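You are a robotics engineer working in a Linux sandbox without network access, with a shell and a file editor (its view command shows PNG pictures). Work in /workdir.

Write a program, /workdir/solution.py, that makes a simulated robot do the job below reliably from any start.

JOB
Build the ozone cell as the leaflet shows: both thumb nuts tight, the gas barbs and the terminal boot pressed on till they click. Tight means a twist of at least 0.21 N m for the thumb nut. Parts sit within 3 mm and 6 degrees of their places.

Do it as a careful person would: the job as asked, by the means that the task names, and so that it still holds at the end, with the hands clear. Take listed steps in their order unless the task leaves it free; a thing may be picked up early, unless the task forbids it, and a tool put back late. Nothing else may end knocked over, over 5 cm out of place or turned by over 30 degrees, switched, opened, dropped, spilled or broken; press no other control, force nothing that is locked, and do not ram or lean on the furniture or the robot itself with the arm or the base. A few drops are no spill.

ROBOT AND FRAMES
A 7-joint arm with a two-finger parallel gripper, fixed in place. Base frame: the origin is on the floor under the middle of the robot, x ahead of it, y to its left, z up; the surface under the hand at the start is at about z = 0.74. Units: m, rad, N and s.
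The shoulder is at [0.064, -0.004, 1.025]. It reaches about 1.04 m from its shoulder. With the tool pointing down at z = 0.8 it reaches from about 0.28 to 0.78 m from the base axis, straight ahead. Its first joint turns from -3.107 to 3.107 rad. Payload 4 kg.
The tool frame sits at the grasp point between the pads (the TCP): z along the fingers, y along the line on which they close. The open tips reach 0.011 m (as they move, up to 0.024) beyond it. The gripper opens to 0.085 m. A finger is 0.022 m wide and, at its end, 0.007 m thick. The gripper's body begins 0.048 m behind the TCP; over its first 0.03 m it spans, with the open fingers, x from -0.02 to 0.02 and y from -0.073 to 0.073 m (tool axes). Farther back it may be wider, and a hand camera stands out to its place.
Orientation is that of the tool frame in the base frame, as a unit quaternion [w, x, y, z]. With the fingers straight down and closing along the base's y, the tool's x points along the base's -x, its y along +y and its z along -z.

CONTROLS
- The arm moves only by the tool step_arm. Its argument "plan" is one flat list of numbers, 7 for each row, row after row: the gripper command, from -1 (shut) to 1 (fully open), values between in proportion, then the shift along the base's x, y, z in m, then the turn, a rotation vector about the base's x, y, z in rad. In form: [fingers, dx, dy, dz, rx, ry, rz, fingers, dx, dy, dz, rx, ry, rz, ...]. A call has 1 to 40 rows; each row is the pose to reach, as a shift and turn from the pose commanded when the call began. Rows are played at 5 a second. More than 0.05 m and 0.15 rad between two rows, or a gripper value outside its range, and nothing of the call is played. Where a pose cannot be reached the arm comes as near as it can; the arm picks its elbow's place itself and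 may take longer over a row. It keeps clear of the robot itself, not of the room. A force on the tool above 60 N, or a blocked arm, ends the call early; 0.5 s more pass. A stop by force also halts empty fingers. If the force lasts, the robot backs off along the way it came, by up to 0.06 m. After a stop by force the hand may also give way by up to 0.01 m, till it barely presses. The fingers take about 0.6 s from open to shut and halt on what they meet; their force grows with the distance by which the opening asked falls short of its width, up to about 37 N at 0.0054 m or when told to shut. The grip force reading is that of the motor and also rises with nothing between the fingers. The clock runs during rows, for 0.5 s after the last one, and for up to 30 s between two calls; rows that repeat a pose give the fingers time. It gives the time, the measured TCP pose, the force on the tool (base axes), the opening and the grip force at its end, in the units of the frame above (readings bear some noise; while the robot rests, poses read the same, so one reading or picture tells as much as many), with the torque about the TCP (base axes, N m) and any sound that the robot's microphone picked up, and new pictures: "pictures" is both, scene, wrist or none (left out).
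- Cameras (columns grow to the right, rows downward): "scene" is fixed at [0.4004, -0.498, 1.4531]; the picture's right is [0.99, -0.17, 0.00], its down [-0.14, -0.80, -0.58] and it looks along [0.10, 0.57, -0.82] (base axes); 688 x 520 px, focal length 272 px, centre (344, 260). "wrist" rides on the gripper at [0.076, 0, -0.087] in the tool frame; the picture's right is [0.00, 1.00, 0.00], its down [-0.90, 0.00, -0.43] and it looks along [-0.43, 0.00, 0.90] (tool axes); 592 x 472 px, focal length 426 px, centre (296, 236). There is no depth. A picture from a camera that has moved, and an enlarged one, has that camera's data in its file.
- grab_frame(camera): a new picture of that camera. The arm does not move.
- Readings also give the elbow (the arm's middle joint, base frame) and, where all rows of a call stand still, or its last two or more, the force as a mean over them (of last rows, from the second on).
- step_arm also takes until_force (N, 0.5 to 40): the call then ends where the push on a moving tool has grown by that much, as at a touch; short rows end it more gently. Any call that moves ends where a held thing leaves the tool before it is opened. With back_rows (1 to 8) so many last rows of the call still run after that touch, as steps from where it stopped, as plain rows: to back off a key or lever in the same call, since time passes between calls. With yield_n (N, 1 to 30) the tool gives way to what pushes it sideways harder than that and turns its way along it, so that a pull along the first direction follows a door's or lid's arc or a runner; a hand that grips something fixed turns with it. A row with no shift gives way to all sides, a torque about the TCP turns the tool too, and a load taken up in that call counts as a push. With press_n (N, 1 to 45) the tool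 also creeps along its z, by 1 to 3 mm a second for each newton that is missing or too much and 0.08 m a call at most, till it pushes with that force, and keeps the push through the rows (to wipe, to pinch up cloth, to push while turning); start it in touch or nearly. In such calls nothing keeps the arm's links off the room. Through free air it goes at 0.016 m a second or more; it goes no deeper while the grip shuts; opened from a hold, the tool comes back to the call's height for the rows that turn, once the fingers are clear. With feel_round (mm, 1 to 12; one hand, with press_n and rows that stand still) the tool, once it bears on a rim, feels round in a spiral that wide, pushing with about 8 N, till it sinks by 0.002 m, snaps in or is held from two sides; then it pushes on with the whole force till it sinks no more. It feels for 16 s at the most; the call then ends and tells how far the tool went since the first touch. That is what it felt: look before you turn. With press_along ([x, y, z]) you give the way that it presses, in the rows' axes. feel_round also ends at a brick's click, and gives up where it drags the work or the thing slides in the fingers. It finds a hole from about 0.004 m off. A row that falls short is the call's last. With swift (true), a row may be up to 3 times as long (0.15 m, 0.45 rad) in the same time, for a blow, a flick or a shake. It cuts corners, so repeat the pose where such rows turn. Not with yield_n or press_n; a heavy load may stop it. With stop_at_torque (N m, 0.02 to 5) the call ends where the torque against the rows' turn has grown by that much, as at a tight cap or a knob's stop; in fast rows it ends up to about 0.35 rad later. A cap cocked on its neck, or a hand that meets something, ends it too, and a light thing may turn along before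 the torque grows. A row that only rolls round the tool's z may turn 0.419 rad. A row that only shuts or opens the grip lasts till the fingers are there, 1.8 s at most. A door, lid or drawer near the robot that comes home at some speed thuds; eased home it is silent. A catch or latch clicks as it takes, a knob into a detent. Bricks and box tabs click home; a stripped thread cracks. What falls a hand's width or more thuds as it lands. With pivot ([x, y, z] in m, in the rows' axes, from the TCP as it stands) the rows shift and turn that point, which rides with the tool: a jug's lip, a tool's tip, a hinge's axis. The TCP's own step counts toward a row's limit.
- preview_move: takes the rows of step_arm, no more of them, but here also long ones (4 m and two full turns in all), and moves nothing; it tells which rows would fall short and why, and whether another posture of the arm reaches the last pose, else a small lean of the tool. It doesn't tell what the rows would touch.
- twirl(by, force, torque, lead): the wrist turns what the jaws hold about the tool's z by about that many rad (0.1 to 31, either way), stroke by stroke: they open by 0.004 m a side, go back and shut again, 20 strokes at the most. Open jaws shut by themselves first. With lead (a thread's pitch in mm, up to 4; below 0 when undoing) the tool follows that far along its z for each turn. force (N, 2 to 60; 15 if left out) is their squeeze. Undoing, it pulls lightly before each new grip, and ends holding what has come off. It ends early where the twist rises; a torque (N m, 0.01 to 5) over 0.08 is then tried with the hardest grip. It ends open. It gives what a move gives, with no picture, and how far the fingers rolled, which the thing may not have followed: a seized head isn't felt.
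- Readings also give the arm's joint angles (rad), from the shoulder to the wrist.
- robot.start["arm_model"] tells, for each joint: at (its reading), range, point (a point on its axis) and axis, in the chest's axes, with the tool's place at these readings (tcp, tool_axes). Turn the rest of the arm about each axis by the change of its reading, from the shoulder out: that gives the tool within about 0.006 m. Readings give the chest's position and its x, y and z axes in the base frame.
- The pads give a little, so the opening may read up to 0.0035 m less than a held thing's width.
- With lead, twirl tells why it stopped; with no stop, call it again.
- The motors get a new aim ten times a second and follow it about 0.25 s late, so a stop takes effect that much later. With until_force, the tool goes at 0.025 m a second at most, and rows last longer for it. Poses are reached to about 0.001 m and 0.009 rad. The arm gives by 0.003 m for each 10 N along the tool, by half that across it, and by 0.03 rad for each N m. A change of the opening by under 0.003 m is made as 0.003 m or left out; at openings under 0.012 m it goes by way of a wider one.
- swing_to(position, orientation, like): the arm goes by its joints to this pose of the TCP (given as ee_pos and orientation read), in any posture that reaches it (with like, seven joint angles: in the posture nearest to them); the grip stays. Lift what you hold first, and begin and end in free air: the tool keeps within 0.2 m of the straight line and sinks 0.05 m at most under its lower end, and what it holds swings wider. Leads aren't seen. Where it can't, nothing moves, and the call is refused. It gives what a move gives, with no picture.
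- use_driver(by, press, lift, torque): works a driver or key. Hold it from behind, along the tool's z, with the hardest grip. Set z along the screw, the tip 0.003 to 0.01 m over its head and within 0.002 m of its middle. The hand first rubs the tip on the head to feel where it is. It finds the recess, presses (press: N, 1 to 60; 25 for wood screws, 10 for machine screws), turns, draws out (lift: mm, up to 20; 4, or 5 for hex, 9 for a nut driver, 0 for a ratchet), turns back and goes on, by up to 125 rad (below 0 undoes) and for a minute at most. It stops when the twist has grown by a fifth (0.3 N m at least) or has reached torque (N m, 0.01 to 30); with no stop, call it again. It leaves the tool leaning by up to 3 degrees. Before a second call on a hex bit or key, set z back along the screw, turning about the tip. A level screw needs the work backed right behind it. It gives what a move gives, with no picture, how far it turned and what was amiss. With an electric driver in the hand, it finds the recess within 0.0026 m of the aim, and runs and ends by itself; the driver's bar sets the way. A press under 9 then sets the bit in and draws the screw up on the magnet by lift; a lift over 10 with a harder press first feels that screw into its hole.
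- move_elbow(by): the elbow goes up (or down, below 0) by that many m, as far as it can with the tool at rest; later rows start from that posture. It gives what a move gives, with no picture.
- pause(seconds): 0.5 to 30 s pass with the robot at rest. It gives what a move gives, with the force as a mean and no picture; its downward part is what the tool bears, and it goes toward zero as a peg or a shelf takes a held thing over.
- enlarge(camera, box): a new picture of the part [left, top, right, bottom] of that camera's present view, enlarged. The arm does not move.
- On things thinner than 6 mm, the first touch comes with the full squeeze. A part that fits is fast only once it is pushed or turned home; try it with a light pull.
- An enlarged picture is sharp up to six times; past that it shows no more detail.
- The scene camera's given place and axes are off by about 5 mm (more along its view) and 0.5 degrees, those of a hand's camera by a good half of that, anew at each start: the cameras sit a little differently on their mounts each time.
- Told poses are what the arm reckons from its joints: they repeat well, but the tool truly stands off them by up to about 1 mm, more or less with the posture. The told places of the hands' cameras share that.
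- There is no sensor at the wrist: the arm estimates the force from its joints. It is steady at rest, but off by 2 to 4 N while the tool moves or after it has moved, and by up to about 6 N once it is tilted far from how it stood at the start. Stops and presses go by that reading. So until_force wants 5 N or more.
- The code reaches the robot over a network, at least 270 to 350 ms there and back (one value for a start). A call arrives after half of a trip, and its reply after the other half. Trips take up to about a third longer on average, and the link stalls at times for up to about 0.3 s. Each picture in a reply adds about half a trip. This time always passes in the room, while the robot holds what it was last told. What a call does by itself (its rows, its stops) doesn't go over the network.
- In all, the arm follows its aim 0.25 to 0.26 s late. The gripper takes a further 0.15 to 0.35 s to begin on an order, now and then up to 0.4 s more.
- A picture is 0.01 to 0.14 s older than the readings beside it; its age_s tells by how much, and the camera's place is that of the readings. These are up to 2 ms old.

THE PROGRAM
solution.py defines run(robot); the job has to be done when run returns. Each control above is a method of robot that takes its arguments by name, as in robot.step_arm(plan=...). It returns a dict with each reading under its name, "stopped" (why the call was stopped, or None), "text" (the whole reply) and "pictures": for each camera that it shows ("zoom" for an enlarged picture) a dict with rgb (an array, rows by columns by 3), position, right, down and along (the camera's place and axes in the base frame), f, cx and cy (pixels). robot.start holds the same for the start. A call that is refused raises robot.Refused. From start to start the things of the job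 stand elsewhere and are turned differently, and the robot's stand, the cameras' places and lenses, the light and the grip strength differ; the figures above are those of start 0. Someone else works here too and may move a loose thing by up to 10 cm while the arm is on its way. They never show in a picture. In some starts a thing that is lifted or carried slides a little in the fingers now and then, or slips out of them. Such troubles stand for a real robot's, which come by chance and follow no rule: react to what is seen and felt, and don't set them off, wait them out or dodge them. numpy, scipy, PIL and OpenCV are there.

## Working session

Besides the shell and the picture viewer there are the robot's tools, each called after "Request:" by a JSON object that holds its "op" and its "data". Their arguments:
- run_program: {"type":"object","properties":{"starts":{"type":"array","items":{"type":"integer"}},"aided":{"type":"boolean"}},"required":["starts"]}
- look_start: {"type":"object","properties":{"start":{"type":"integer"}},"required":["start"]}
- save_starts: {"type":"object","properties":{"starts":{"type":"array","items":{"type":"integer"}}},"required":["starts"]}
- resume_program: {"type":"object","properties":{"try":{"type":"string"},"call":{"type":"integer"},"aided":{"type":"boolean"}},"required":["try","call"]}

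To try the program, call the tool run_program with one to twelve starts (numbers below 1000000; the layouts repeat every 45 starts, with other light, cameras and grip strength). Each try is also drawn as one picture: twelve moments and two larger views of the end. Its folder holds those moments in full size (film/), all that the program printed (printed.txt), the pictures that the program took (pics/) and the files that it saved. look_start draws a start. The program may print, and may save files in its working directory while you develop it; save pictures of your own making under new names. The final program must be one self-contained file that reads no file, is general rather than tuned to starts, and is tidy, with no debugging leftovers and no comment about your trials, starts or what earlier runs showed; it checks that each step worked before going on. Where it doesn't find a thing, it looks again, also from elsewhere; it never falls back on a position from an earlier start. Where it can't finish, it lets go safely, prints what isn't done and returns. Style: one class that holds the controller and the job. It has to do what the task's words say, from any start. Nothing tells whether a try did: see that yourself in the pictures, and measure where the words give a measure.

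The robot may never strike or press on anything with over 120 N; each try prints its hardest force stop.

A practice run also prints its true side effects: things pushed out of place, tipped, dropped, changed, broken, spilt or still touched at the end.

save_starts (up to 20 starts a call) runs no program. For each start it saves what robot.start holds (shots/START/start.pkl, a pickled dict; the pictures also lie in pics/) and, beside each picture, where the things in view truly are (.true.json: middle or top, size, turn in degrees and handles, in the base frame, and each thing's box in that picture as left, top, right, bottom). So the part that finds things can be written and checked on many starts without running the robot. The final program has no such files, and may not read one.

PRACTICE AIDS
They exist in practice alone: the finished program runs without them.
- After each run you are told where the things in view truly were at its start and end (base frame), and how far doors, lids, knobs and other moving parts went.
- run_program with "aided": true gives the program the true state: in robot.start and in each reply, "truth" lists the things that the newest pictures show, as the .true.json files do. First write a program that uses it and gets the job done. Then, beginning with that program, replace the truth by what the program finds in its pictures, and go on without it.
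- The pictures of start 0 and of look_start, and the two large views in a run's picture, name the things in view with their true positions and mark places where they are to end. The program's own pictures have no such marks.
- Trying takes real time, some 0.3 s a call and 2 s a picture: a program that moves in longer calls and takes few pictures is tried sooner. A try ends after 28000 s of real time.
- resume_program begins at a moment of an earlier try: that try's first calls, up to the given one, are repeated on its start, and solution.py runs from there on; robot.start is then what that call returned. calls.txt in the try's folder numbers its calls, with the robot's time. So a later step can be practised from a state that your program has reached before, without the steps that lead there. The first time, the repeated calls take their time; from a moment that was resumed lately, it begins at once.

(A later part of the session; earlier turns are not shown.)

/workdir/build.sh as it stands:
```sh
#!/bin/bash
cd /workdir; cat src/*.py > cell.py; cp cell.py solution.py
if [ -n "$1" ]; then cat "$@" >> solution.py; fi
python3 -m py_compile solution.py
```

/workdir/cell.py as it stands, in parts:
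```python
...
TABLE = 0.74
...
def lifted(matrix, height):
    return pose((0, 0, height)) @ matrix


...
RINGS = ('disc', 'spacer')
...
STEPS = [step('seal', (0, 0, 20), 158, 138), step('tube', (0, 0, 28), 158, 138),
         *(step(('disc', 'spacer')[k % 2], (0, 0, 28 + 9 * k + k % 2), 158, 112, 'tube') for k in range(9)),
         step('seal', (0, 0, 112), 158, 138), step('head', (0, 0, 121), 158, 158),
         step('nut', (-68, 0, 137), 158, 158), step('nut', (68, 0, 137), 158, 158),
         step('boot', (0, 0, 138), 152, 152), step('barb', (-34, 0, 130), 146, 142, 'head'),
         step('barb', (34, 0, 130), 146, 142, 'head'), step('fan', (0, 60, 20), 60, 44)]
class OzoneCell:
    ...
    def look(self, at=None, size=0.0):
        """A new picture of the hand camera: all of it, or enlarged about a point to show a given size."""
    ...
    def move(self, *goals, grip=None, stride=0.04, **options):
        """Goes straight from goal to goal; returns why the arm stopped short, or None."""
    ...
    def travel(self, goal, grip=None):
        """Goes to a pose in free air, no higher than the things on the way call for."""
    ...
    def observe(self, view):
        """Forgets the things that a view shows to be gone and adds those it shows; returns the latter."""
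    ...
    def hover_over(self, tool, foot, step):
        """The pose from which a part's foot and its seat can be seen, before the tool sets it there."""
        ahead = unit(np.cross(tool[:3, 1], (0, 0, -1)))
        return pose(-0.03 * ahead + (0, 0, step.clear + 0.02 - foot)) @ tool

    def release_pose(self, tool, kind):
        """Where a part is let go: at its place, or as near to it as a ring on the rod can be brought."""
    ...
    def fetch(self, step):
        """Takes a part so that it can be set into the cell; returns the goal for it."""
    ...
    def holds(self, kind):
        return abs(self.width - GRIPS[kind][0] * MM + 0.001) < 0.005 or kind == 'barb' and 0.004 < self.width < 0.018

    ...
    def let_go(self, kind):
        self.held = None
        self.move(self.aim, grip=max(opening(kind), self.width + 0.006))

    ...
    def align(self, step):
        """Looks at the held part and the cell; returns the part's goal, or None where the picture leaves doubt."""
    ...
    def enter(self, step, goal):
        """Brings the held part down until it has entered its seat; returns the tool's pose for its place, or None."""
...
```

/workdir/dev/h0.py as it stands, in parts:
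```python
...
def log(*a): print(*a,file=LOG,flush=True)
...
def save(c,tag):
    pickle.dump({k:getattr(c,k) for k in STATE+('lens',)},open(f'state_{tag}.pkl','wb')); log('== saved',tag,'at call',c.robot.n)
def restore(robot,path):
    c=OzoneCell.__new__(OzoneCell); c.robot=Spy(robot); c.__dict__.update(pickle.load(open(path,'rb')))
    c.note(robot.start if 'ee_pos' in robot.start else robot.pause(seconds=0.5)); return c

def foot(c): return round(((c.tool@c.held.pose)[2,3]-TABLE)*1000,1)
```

View /tmp/a.png

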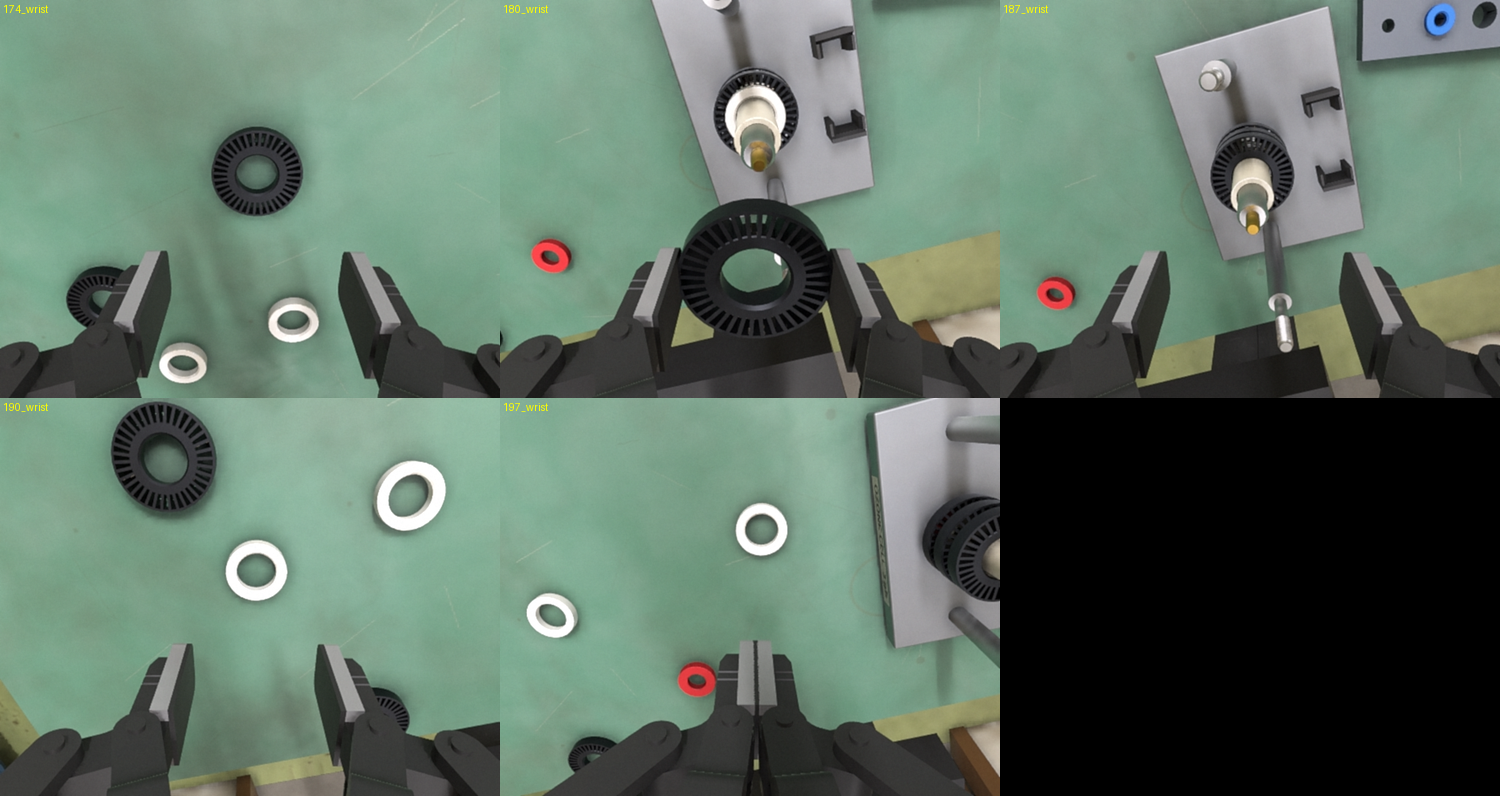

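```bash
cd /workdir && cat > dev/t1.py <<'E'
def run(robot):
    c=restore(robot,'/workdir/runs/015_start2/state_hover7.pkl'); c.held=None; c.observe(c.look())
    for k,step in list(enumerate(STEPS))[7:14]:
        while True:
            goal=c.fetch(step)
            c.travel(c.hover_over(goal@np.linalg.inv(c.held.pose),goal[2,3],step)); save(c,f'hover{k}')
            if c.holds(step.kind): break
            c.held=None; c.observe(c.look())
        goal=c.align(step)
        if step.kind=='nut': save(c,'nut'); return
        tool=c.enter(step,goal); log('foot',foot(c))
        if tool is None: c.look(); return
        rel=c.release_pose(tool,step.kind); log('release height',rel[2,3]-tool[2,3])
        if step.kind=='seal': c.move(c.aim,grip=0)
        st=c.move(lifted(rel,-0.009 if step.kind=='seal' else -0.003 if step.kind not in RINGS else 0),until_force=30 if step.kind=='seal' else 10); log('foot',foot(c))
        c.let_go(step.kind); c.built.append(SimpleNamespace(kind=step.kind,place=np.linalg.inv(c.cell)@goal,meant=np.linalg.inv(c.cell)@goal))
        c.move(lifted(tool,0.18-goal[2,3]+TABLE)); c.look(); save(c,f'done{k}')
E
./build.sh dev/h0.py dev/t1.py
```

```text
(no output)
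```

Request:
{"op": "resume_program", "data": {"try": "015_start2", "call": 160}}

```text
start 2: the program crashed; ended at 424 s after 86 calls; force stops 0; side effects: none; picture: runs/016_start2/film.png
truly, at the start (base frame, m): cell base middle [0.453, -0.141, 0.819], turned 178.0 degrees; tube seal middle [0.371, 0.101, 0.744], turned -75.0 degrees; tube seal middle [0.331, -0.004, 0.744], turned 104.0 degrees; ceramic tube middle [0.307, -0.135, 0.782], turned 131.0 degrees; cooling disc middle [0.535, -0.018, 0.745], turned 23.0 degrees; cell spacer middle [0.468, 0.195, 0.744], turned 151.0 degrees; cooling disc middle [0.523, 0.324, 0.745], turned -162.0 degrees; cell spacer middle [0.446, 0.292, 0.744], turned -148.0 degrees; cooling disc middle [0.593, 0.192, 0.745], turned 142.0 degrees; cell spacer middle [0.619, 0.078, 0.744], turned 162.0 degrees; cooling disc middle [0.303, 0.236, 0.745], turned 140.0 degrees; cell spacer middle [0.625, -0.076, 0.744], turned 108.0 degrees; cooling disc middle [0.423, 0.029, 0.745], turned 66.0 degrees; cell head middle [0.501, -0.314, 0.75], turned -101.0 degrees; cell fan middle [0.45, -0.518, 0.77], turned -120.0 degrees; thumb nut middle [0.321, -0.405, 0.747], turned 82.0 degrees
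truly, at the end (base frame, m): cell base middle [0.453, -0.141, 0.819], turned 178.0 degrees; ceramic tube middle [0.454, -0.126, 0.811], turned 144.0 degrees; cooling disc middle [0.453, -0.126, 0.792], turned 25.0 degrees; cooling disc middle [0.454, -0.126, 0.828], turned -150.0 degrees; cell spacer middle [0.427, -0.087, 0.765], turned -10.0 degrees; cooling disc middle [0.454, -0.126, 0.81], turned 144.0 degrees; cooling disc middle [0.303, 0.236, 0.745], turned 140.0 degrees; cooling disc middle [0.454, -0.126, 0.774], turned 56.0 degrees; cell head middle [0.501, -0.314, 0.75], turned -101.0 degrees; cell fan middle [0.45, -0.518, 0.77], turned -120.0 degrees; thumb nut middle [0.321, -0.405, 0.747], turned 82.0 degrees; gas barb middle [0.375, -0.397, 0.748], turned -56.0 degrees; thumb nut middle [0.674, -0.15, 0.747], turned 106.0 degrees; gas barb middle [0.371, -0.575, 0.748], turned -110.0 degrees; terminal boot middle [0.699, -0.37, 0.75], turned 126.0 degrees
Traceback (most recent call last):
  File "solution.py", line 1067, in run
    goal=c.fetch(step)
  File "solution.py", line 892, in fetch
    self.search(step.kind, near)
    ~~~~~~~~~~~^^^^^^^^^^^^^^^^^
  File "solution.py", line 1044, in f
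    t=time.process_time(); r=g(self,*a,**k); log(name,brief(a) if show_args else '','->',brief(r),f'{time.process_time()-t:.1f}s'); return r
                             ~^^^^^^^^^^^^^
  File "solution.py", line 777, in search
    raise RuntimeError(f'no {kind} is to be seen')
RuntimeError: no spacer is to be seen
```

```bash
cd /workdir && grep -e fit -e foot -e stopped -e saved -e REFUSED -e left -e '^take' -e "until_force': [0-9]*}.*" runs/016*/log.txt | grep -v "force': 8" | cut -c1-150 | head -120; tail -2 runs/016*/calls.txt
```

```text
take (spacer/u[468. 196.]s1.76 T[467.9 196.4 764.5]) -> True 0.0s
== saved hover7 at call 9
      fit ['spacer'] d [ 0.09  0.11  0.37 -0.24 -0.71  0.  ] 0.31
      fit ['spacer'] d [-0.78  0.54 -0.57  0.45  1.59 -0.  ] 0.69
      fit ['base'] d [ 0.03 -0.02  0.02 -0.   -0.   -0.02] 0.69
      fit ['tube'] d [ 0.55 -0.06  0.    0.03  0.07  0.  ] 0.83
   #12 step_arm 1r {'until_force': 5} t 313.1 [ 453.  -125.5  868.5] F [ 0. -1.  1.] w 0.0368 31.9   
foot 105.2
   #13 step_arm 1r {'until_force': 10} t 314.3 [ 453.  -125.5  857.3] F [ 0. -1.  2.] w 0.0368 32.0   
foot 94.0
== saved done7 at call 16
   #23 step_arm 5r  t 330.8 [521.9 325.1 861.6] F [ 0. -2.  0.] w 0.0448 0.0 stopped in row 5: the held thing left the tool; the commanded pose is now
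take (disc/u[522. 325.]s1.77 T[522.  325.2 761.4]) -> False 0.0s
take (disc/u[527. 332.]s1.73 T[527.2 332.4 761.4]) -> True 0.0s
== saved hover8 at call 32
      fit ['disc'] d [-0.1  -0.19  0.4  -0.48 -1.52  0.02] 0.4
      fit ['disc'] d [-0.47  0.28 -0.63 -0.1  -0.39  0.  ] 0.68
      fit ['base'] d [-0.01 -0.19  0.02  0.   -0.    0.01] 0.69
      fit ['tube'] d [ 0.13 -0.34 -0.01  0.03  0.02  0.  ] 0.74
   #35 step_arm 1r {'until_force': 5} t 350.5 [ 453.4 -126.4  868.8] F [-0. -2.  2.] w 0.0552 31.8   
foot 104.6
   #36 step_arm 1r {'until_force': 10} t 351.8 [ 453.5 -126.5  858.2] F [-0. -1.  2.] w 0.0552 31.3   
foot 94.0
== saved done8 at call 39
245 423.8 s swing_to
246 424.1 s grab_frame
```

```bash
cd /workdir; ls; ls src dev runs; wc -l src/*.py; tail -40 runs/016_start2/log.txt
```

```text
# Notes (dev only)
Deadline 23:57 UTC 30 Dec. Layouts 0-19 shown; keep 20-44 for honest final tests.
__pycache__
build.sh
cell.py
dev
pics
runs
shots
solution.py
src
start0
dev:
dims.py
h0.py
lib0.py
lib1.py
mont.py
off.py
see.py
t1.py
t2.py
t_blk.py
t_cal.py
t_col.py
t_det.py
t_prof.py

runs:
002_start0
003_start0
004_start0
005_start3
006_start0
007_start1
008_start1
008_start12
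008_start15
008_start17
008_start2
008_start4
008_start5
008_start8
009_start2
010_start2
011_start2
012_start2
013_start2
014_start2
015_start2
016_start2

src:
00_head.py
10_init.py
20_camera.py
30_edges.py
40_find.py
50_arm.py
60_world.py
70_plan.py
80_job.py
  218 src/00_head.py
   20 src/10_init.py
   53 src/20_camera.py
  152 src/30_edges.py
  100 src/40_find.py
  137 src/50_arm.py
   97 src/60_world.py
  106 src/70_plan.py
  127 src/80_job.py
 1010 total
observe  -> (head/u[ 502. -312.]s1.78 block/u[ 587. -368.]s1.65 nut/u[ 675. -149.]s1.64 boot/l[ 699. -369.]s1.61) 0.4s
   #61 swing_to   t 390.4 [ 628.  -151.1 1068.7] F [ 1. -2. -1.] w 0.0852 0.0   
   #62 grab_frame
observe  -> (nut/u[ 674. -148.]s1.81 boot/l[ 699. -368.]s1.68) 0.3s
   #63 swing_to   t 393.1 [ 647.7    1.1 1068.1] F [ 2. -0.  2.] w 0.0852 0.1   
   #64 grab_frame
observe  -> (nut/u[ 673. -147.]s1.64) 0.2s
   #65 swing_to   t 395.6 [ 627.3  154.7 1067.9] F [ 2. -1. -0.] w 0.0852 0.0   
   #66 grab_frame
observe  -> () 0.1s
   #67 swing_to   t 398.2 [ 567.7  295.3 1067.9] F [1. 1. 1.] w 0.0852 0.1   
   #68 grab_frame
observe  -> () 0.1s
   #69 swing_to   t 400.7 [ 474.1  417.6 1068.5] F [ 3.  0. -2.] w 0.0852 0.1   
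   #70 grab_frame
observe  -> () 0.1s
   #71 swing_to   t 403.9 [ 352.2  509.8 1068.3] F [ 0. -0. -0.] w 0.0852 0.0   
   #72 grab_frame
observe  -> () 0.1s
   #73 swing_to   t 407.8 [ 242.2  319.2 1068.4] F [ 3.  1. -0.] w 0.0852 0.0   
   #74 grab_frame
observe  -> (disc/u[301. 238.]s1.61) 0.1s
   #75 swing_to   t 410.5 [ 341.3  237.7 1068.4] F [ 0.  0. -1.] w 0.0852 0.0   
   #76 grab_frame
observe  -> (seal/u[370. 104.]s1.79 disc/u[302. 239.]s1.66) 0.1s
   #77 swing_to   t 413.0 [ 405.3  127.  1068.5] F [-0.  2. -1.] w 0.0852 0.1   
   #78 grab_frame
observe  -> (seal/u[371. 104.]s1.87) 0.1s
   #79 swing_to   t 415.6 [ 427.7    1.  1068.5] F [3. 2. 0.] w 0.0852 0.1   
   #80 grab_frame
observe  -> (seal/u[372. 104.]s1.79 nut/u[ 673. -148.]s1.61) 0.1s
   #81 swing_to   t 418.2 [ 405.5 -125.3 1068.4] F [3. 1. 0.] w 0.0852 0.0   
   #82 grab_frame
observe  -> (head/u[ 501. -312.]s1.72 boot/l[ 321. -402.]s1.52 nut/u[ 673. -149.]s1.41) 0.2s
   #83 swing_to   t 420.9 [ 341.5 -235.7 1068.2] F [ 3. -0.  1.] w 0.0852 0.1   
   #84 grab_frame
observe  -> (head/u[ 502. -313.]s1.74 nut/u[ 321. -402.]s1.64 nut/u[ 675. -149.]s1.61 barb/l[ 371. -571.]s1.28 barb/l[ 376. -395.]s1.18) 0.3s
   #85 swing_to   t 423.8 [ 243.4 -318.1 1068.1] F [2. 0. 1.] w 0.0852 0.2   
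   #86 grab_frame
observe  -> (head/u[ 502. -314.]s1.76 nut/u[ 321. -403.]s1.69 barb/l[ 376. -395.]s1.21) 0.2s
```

```bash
cd /workdir; cat src/00_head.py src/10_init.py src/20_camera.py
```

```text
"""Builds the ozone cell of the leaflet: stack, head, thumb nuts, boot, barbs and fan.

Every part has a simple solid model. Parts are found by colour and outline in the hand camera's
pictures, and located by fitting the model's edges. The same models keep the hand clear of things.
Poses are 4 x 4 matrices in the base frame; model sizes are in mm, everything else is in m and rad.
"""
from functools import lru_cache
from types import SimpleNamespace

import cv2
import numpy as np
from scipy.spatial.transform import Rotation

MM = 0.001
TABLE = 0.74
SHOULDER = np.array([0.06, 0.0, 1.025])
UPPER_ARM, FOREARM, HAND = 0.4208, 0.3143, 0.3096
JOINT_LIMITS = np.array([3.05, 2.2, 3.05, 2.53, 3.05, 2.04, 3.05])
OPEN = 0.085
HOVER = 0.1
NUDGES = [(0, 0)] + [(r * np.cos(2.4 * k), r * np.sin(2.4 * k)) for k, r in enumerate(np.linspace(0.5, 1.3, 7) * MM)]
RADII, BEARINGS = np.arange(0.3, 1.1, 0.01), np.arange(-1.3, 1.3, 0.015)
FINGERS_DOWN = np.diag([1.0, -1.0, -1.0, 1.0])


def pose(shift=(0, 0, 0), turn=(0, 0, 0)):
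    matrix = np.eye(4)
    matrix[:3, :3] = Rotation.from_rotvec(np.array(turn, float)).as_matrix()
    matrix[:3, 3] = shift
    return matrix


def spin(angle):
    cos, sin = np.cos(angle), np.sin(angle)
    return np.array([[cos, -sin, 0, 0], [sin, cos, 0, 0], [0, 0, 1, 0], [0, 0, 0, 1]])


def pitch(angle):
    cos, sin = np.cos(angle), np.sin(angle)
    return np.array([[cos, 0, sin, 0], [0, 1, 0, 0], [-sin, 0, cos, 0], [0, 0, 0, 1]])


def lifted(matrix, height):
    return pose((0, 0, height)) @ matrix


def carry(matrix, points):
    return np.asarray(points, float) @ matrix[:3, :3].T + matrix[:3, 3]


def turn_between(start, end):
    return Rotation.from_matrix(end[:3, :3] @ start[:3, :3].T).as_rotvec()


def hand_pose(at, heading, lean, roll=0.0):
    """The tool pointing down, its camera toward the heading; a lean swings the fingers that way."""
    return pose(at, (0, 0, heading)) @ pose(turn=(roll, 0, 0)) @ pitch(-lean) @ FINGERS_DOWN


def wrapped(angle):
    return (angle + np.pi) % (2 * np.pi) - np.pi


def polar(point):
    """How far from the shoulder's axis a point lies, and in which direction."""
    x, y = point[0] - SHOULDER[0], point[1] - SHOULDER[1]
    return np.hypot(x, y), np.arctan2(y, x)


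def around(radius, bearing, height):
    x, y = SHOULDER[0] + radius * np.cos(bearing), SHOULDER[1] + radius * np.sin(bearing)
    return np.array([x, y, height + 0 * x])


def gap(first, second):
    """The distance between two poses, seen from above."""
    return float(np.linalg.norm(first[:2, 3] - second[:2, 3]))


def unit(vectors):
    return vectors / (np.linalg.norm(vectors, axis=-1, keepdims=True) + 1e-12)


def lathe(profile, x=0, y=0):
    """The cones (x, y, z0, z1, r0, r1) of a turned profile of (radius, height) corners."""
    return [(x, y, z0, z1, r0, r1) for (r0, z0), (r1, z1) in zip(profile, profile[1:]) if z1 > z0]


def skin(model, pitch):
    """Points all over a model's surface."""
    def steps(low, high):
        return np.linspace(low, high, 2 + int(abs(high - low) / pitch))

    points = []
    for x, y, z0, z1, r0, r1 in model.cones:
        rims = [(np.interp(z, (z0, z1), (r0, r1)), z) for z in steps(z0, z1)] + [(r, z1) for r in steps(0, r1)[:-1]]
        points += [(x + r * np.cos(a), y + r * np.sin(a), z) for r, z in rims
                   for a in np.linspace(0, 2 * np.pi, 4 + int(8 * r / pitch), endpoint=False)]
    for box in model.boxes:
        grid = np.stack(np.meshgrid(*(steps(*side) for side in box)), axis=-1).reshape(-1, 3)
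        points += list(grid[(grid[..., None] == box).any((1, 2))])
    return np.array(points)


def shape(cones=(), boxes=(), bores=()):
    """A model of cones, boxes (x0, x1, y0, y1, z0, z1) and rims of holes (x, y, z, radius)."""
    cones, bores = np.reshape(cones, (-1, 6)) * MM, np.reshape(bores, (-1, 4)) * MM
    boxes = np.sort(np.reshape(boxes, (-1, 3, 2)), axis=2) * MM
    angles = np.linspace(0, 2 * np.pi, 20, endpoint=False)
    hulls = [np.array([(x + r * np.cos(a), y + r * np.sin(a), z) for z, r in ((z0, r0), (z1, r1)) for a in angles])
             for x, y, z0, z1, r0, r1 in cones]
    hulls += [np.array([(x, y, z) for x in box[0] for y in box[1] for z in box[2]]) for box in boxes]
    corners = np.vstack(hulls)
    middle = (corners.min(0) + corners.max(0)) / 2
    return SimpleNamespace(cones=cones, boxes=boxes, bores=bores, hulls=hulls, corners=corners, middle=middle,
                           radius=np.linalg.norm(corners - middle, axis=1).max())


def ring(outer, inner, height):
    return shape(lathe([(outer, 0), (outer, height)]), bores=[(0, 0, 0, inner), (0, 0, height, inner)])


def tip_reach(width):
    """How far the fingertips stand beyond the tool's frame at an opening."""
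    return float(np.interp(width, (0.015, 0.038, 0.056, 0.07, 0.085), (0.024, 0.0226, 0.02, 0.0162, 0.011)))


@lru_cache(maxsize=64)
def fingers(width):
    """The model of the fingers and their links at an opening."""
    jaw, tip = width / 2 / MM, tip_reach(width) / MM
    return shape(boxes=[box for s in (-1, 1) for box in (
        (-11, 11, s * jaw, s * (jaw + 7.3), tip - 38, tip), (-11, 11, s * jaw, s * (jaw + 12), tip - 38, tip - 14),
        (-17, 17, s * jaw, s * (jaw + 30), tip - 62, tip - 36))])


# The hand's body with the wrist, and its camera, in the tool's frame.
BODY = shape(lathe([(47, -360), (47, -150), (40, -150), (40, -80)]),
             [(-20, 20, -66, 66, -100, -48), (-54, -30, -20, 20, -140, -85), (35, 80, -10, 10, -135, -105),
              (40, 90, -48, 48, -182, -140)])
CAMERA = shape(boxes=[(66, 108, -22, 22, -125, -82)])
BODY_SKIN = np.vstack([skin(BODY, 0.025), skin(CAMERA, 0.025)])

# The cell's frame lies on the table under the electrode: x along the posts, y toward the fan.
POST = [(6.95, 20), (6.95, 121), (3.85, 121), (3.85, 156.3), (3, 157.4)]
ELECTRODE = [(8, 20), (8, 136), (6.5, 138), (3.4, 138), (3.4, 149.7), (2.4, 152)]
SHAPES = {
    'base': shape(lathe(POST, -68) + lathe(POST, 68) + lathe(ELECTRODE),
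                  [(-89.5, 89.5, -49.5, 79.5, 0, 20)] + [box for s in (-1, 1) for box in (
                      (31 * s, 36 * s, 48, 72, 20, 44), (22 * s, 31 * s, 48, 51.7, 20, 44),
                      (22 * s, 31 * s, 68.3, 72, 20, 44))]),
    'seal': ring(17, 8.4, 8),
    'tube': ring(12, 8.5, 84),
    'disc': ring(28, 12.5, 10),
    'spacer': ring(19, 12.5, 8),
    'nut': ring(14.9, 4, 14),
    'head': shape(lathe([(10, 16), (10, 21)], -34) + lathe([(10, 16), (10, 21)], 34), [(-86, 86, -22, 22, 0, 16)],
                  [(0, 0, 16, 8.3), (-68, 0, 16, 4.2), (68, 0, 16, 4.2), (-34, 0, 21, 4.3), (34, 0, 21, 4.3)]),
    'barb': shape(lathe([(2.7, 0), (4, 1.5), (4, 12), (8, 12), (8, 22), (3.5, 22), (3.5, 25), (4.5, 25), (3.5, 30),
                         (4.5, 30), (3.5, 35), (4.5, 35), (3.4, 40)])),
    'boot': shape(lathe([(10, 0), (10, 21), (5.7, 28)]), bores=[(0, 0, 0, 5)]),
    'fan': shape(boxes=[(-7.5, 7.5, -30, 30, 0, 60)]),
    'block': shape(boxes=[(-85, 85, -25, 25, 0, 24)]),
}
SKINS = {kind: skin(model, 0.004) for kind, model in SHAPES.items()}

# How each thing may rest on the table, and how many turns about the vertical then look the same.
# A thing that lies on its side points its lower end along x.
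ON_SIDE = (0, -np.pi / 2, 0)
ROUND = 24
RESTS = {(kind, 'upright'): (np.eye(4), ROUND) for kind in ('seal', 'tube', 'disc', 'spacer', 'nut', 'boot')}
RESTS.update({(kind, 'upright'): (np.eye(4), 2) for kind in ('head', 'fan', 'block')})
RESTS.update({('base', 'upright'): (np.eye(4), 1),
              ('barb', 'lying'): (pose((0.020, 0, 0.008), ON_SIDE), 1),
              ('boot', 'lying'): (pose((0.014, 0, 0.010), ON_SIDE), 1),
              ('tube', 'lying'): (pose((0.042, 0, 0.012), ON_SIDE), 2),
              ('fan', 'lying'): (pose((0.030, 0, 0.0075), ON_SIDE), 4)})

# The least and most redness, blueness and brightness of each thing: logarithms, relative to the mat.
COLOURS = {
    'seal': ((0.5, -0.05, -1.8), (2.5, 0.5, 0.4)),
    'boot': ((0.28, -1.8, -1.0), (1.6, -0.03, 0.6)),
    'nut': ((0.1, -1.4, -1.0), (0.62, 0.16, 1.2)),
    'block': ((0.2, -0.7, -0.6), (0.7, 0.05, 0.8)),
    'disc': ((0.08, 0.02, -2.5), (0.34, 0.34, -0.25)),
    'fan': ((0.05, 0.0, -2.5), (0.34, 0.32, -0.08)),
    'spacer': ((0.08, -0.02, -0.2), (0.32, 0.28, 1.2)),
    'tube': ((0.08, -0.12, -0.6), (0.34, 0.2, 1.0)),
    'barb': ((0.06, -0.05, -0.8), (0.34, 0.28, 1.0)),
    'head': ((0.08, 0.1, -0.8), (0.3, 0.38, 0.5)),
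    'base': ((0.1, 0.04, -0.7), (0.32, 0.28, 0.8)),
}

# Each part's width between the pads, and the height above its foot down to which the fingers cover it.
GRIPS = {'seal': (34, 1.8), 'tube': (24, 62), 'disc': (56, 2), 'spacer': (38, 1.8), 'head': (44, 3), 'nut': (30, 7),
         'boot': (20, 6.5), 'barb': (16, 24), 'fan': (60, 42)}


RINGS = ('disc', 'spacer')


def opening(kind):
    """The opening of the fingers with which they pass a part."""
    return (GRIPS[kind][0] + (2 if kind == 'barb' else 8)) * MM


def step(kind, foot, clear, bite, guide='base'):
    """A part's place in the cell, and the heights at which its foot clears its seat and enters it."""
    place = pose(np.array(foot) * MM, (0, 0, np.pi / 2 if kind == 'fan' else 0))
    return SimpleNamespace(kind=kind, place=place, clear=TABLE + clear * MM, bite=TABLE + bite * MM, guide=guide)


STEPS = [step('seal', (0, 0, 20), 158, 138), step('tube', (0, 0, 28), 158, 138),
         *(step(('disc', 'spacer')[k % 2], (0, 0, 28 + 9 * k + k % 2), 158, 112, 'tube') for k in range(9)),
         step('seal', (0, 0, 112), 158, 138), step('head', (0, 0, 121), 158, 158),
         step('nut', (-68, 0, 137), 158, 158), step('nut', (68, 0, 137), 158, 158),
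         step('boot', (0, 0, 138), 152, 152), step('barb', (-34, 0, 130), 146, 142, 'head'),
         step('barb', (34, 0, 130), 146, 142, 'head'), step('fan', (0, 60, 20), 60, 44)]


class OzoneCell:
    """The controller and the job."""

    def __init__(self, robot):
        self.robot = robot
        self.note(robot.start)
        picture = robot.start['pictures']['wrist']
        self.lens = SimpleNamespace(f=picture['f'], centre=np.array([picture['cx'], picture['cy']]),
                                    size=np.array(np.shape(picture['rgb'])[1::-1]),
                                    told=np.linalg.inv(self.tool) @ self.told_pose(picture))
        self.mount = np.eye(4)  # how the hand camera truly sits, relative to its told place
        self.aim = self.tool  # the pose last commanded
        self.grip = OPEN  # the opening last commanded
        self.things = []  # what lies about on the mat
        self.built = []  # the base and the parts on it, with their places in the cell's frame
        self.cell = None
        self.held = None  # the part in the hand, with its pose in the tool's frame
        self.clutter = np.zeros((len(RADII), len(BEARINGS)))  # heights of the things that have no model

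    # ------------------------------------------------------------------ the hand camera

    def look(self, at=None, size=0.0):
        """A new picture of the hand camera: all of it, or enlarged about a point to show a given size."""
        if at is None:
            picture = self.robot.grab_frame(camera='wrist')['pictures']['wrist']
        else:
            lens = SimpleNamespace(**{**vars(self.lens), 'told': self.tool @ self.lens.told})
            depth = np.linalg.norm(self.camera(lens)[:3, 3] - at)
            half = lens.size / 2 * np.clip(size * lens.f / depth / lens.size[1], 0.25, 0.9)
            middle = np.clip(self.project(lens, at), half, lens.size - half)
            box = [int(value) for value in np.r_[middle - half, middle + half]]
            picture = self.robot.enlarge(camera='wrist', box=box)['pictures']['zoom']
        return self.prepare(picture, self.tool, self.width)

    @staticmethod
    def told_pose(picture):
        told = pose(picture['position'])
        told[:3, :3] = Rotation.from_matrix(np.c_[picture['right'], picture['down'], picture['along']]).as_matrix()
        return told

    def prepare(self, picture, tool, width):
        rgb = np.asarray(picture['rgb'])
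        smooth = cv2.GaussianBlur(rgb.astype(np.float32), (0, 0), 0.7)
        smooth -= 0.5 * smooth.mean(2, keepdims=True)
        grain = np.median(np.linalg.norm(smooth[:, 2:] - smooth[:, :-2], axis=2))
        return SimpleNamespace(rgb=rgb, smooth=smooth, grain=max(1.2, 1.2 * grain), maps=None, f=picture['f'],
                               centre=np.array([picture['cx'], picture['cy']]) - 0.5, told=self.told_pose(picture),
                               screens=[(fingers(width), tool), (BODY, tool)])

    def camera(self, view):
        return view.told @ self.mount

    def project(self, view, points):
        camera = self.camera(view)
        local = (np.asarray(points) - camera[:3, 3]) @ camera[:3, :3]
        return view.centre + view.f * local[..., :2] / np.maximum(local[..., 2:], 0.005)

    def on_level(self, view, pixels, height):
        """Where the rays through pixels meet a level plane."""
        camera = self.camera(view)
        flat = (np.asarray(pixels, float) - view.centre) / view.f
        rays = flat @ camera[:3, :2].T + camera[:3, 2]
        return camera[:3, 3] + rays * (height - camera[2, 3]) / np.minimum(rays[..., 2:], -0.01)

    def silhouette(self, view, model, where, corner=(0, 0), size=None):
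        """The pixels that a model covers, in the whole picture or in a window of it."""
        mask = np.zeros(view.rgb.shape[:2] if size is None else size, np.uint8)
        for hull in model.hulls:
            pixels = (self.project(view, carry(where, hull)) - corner).clip(-2e4, 2e4)
            cv2.fillConvexPoly(mask, cv2.convexHull(np.round(pixels * 8).astype(np.int32)), 1, shift=3)
        return mask
```

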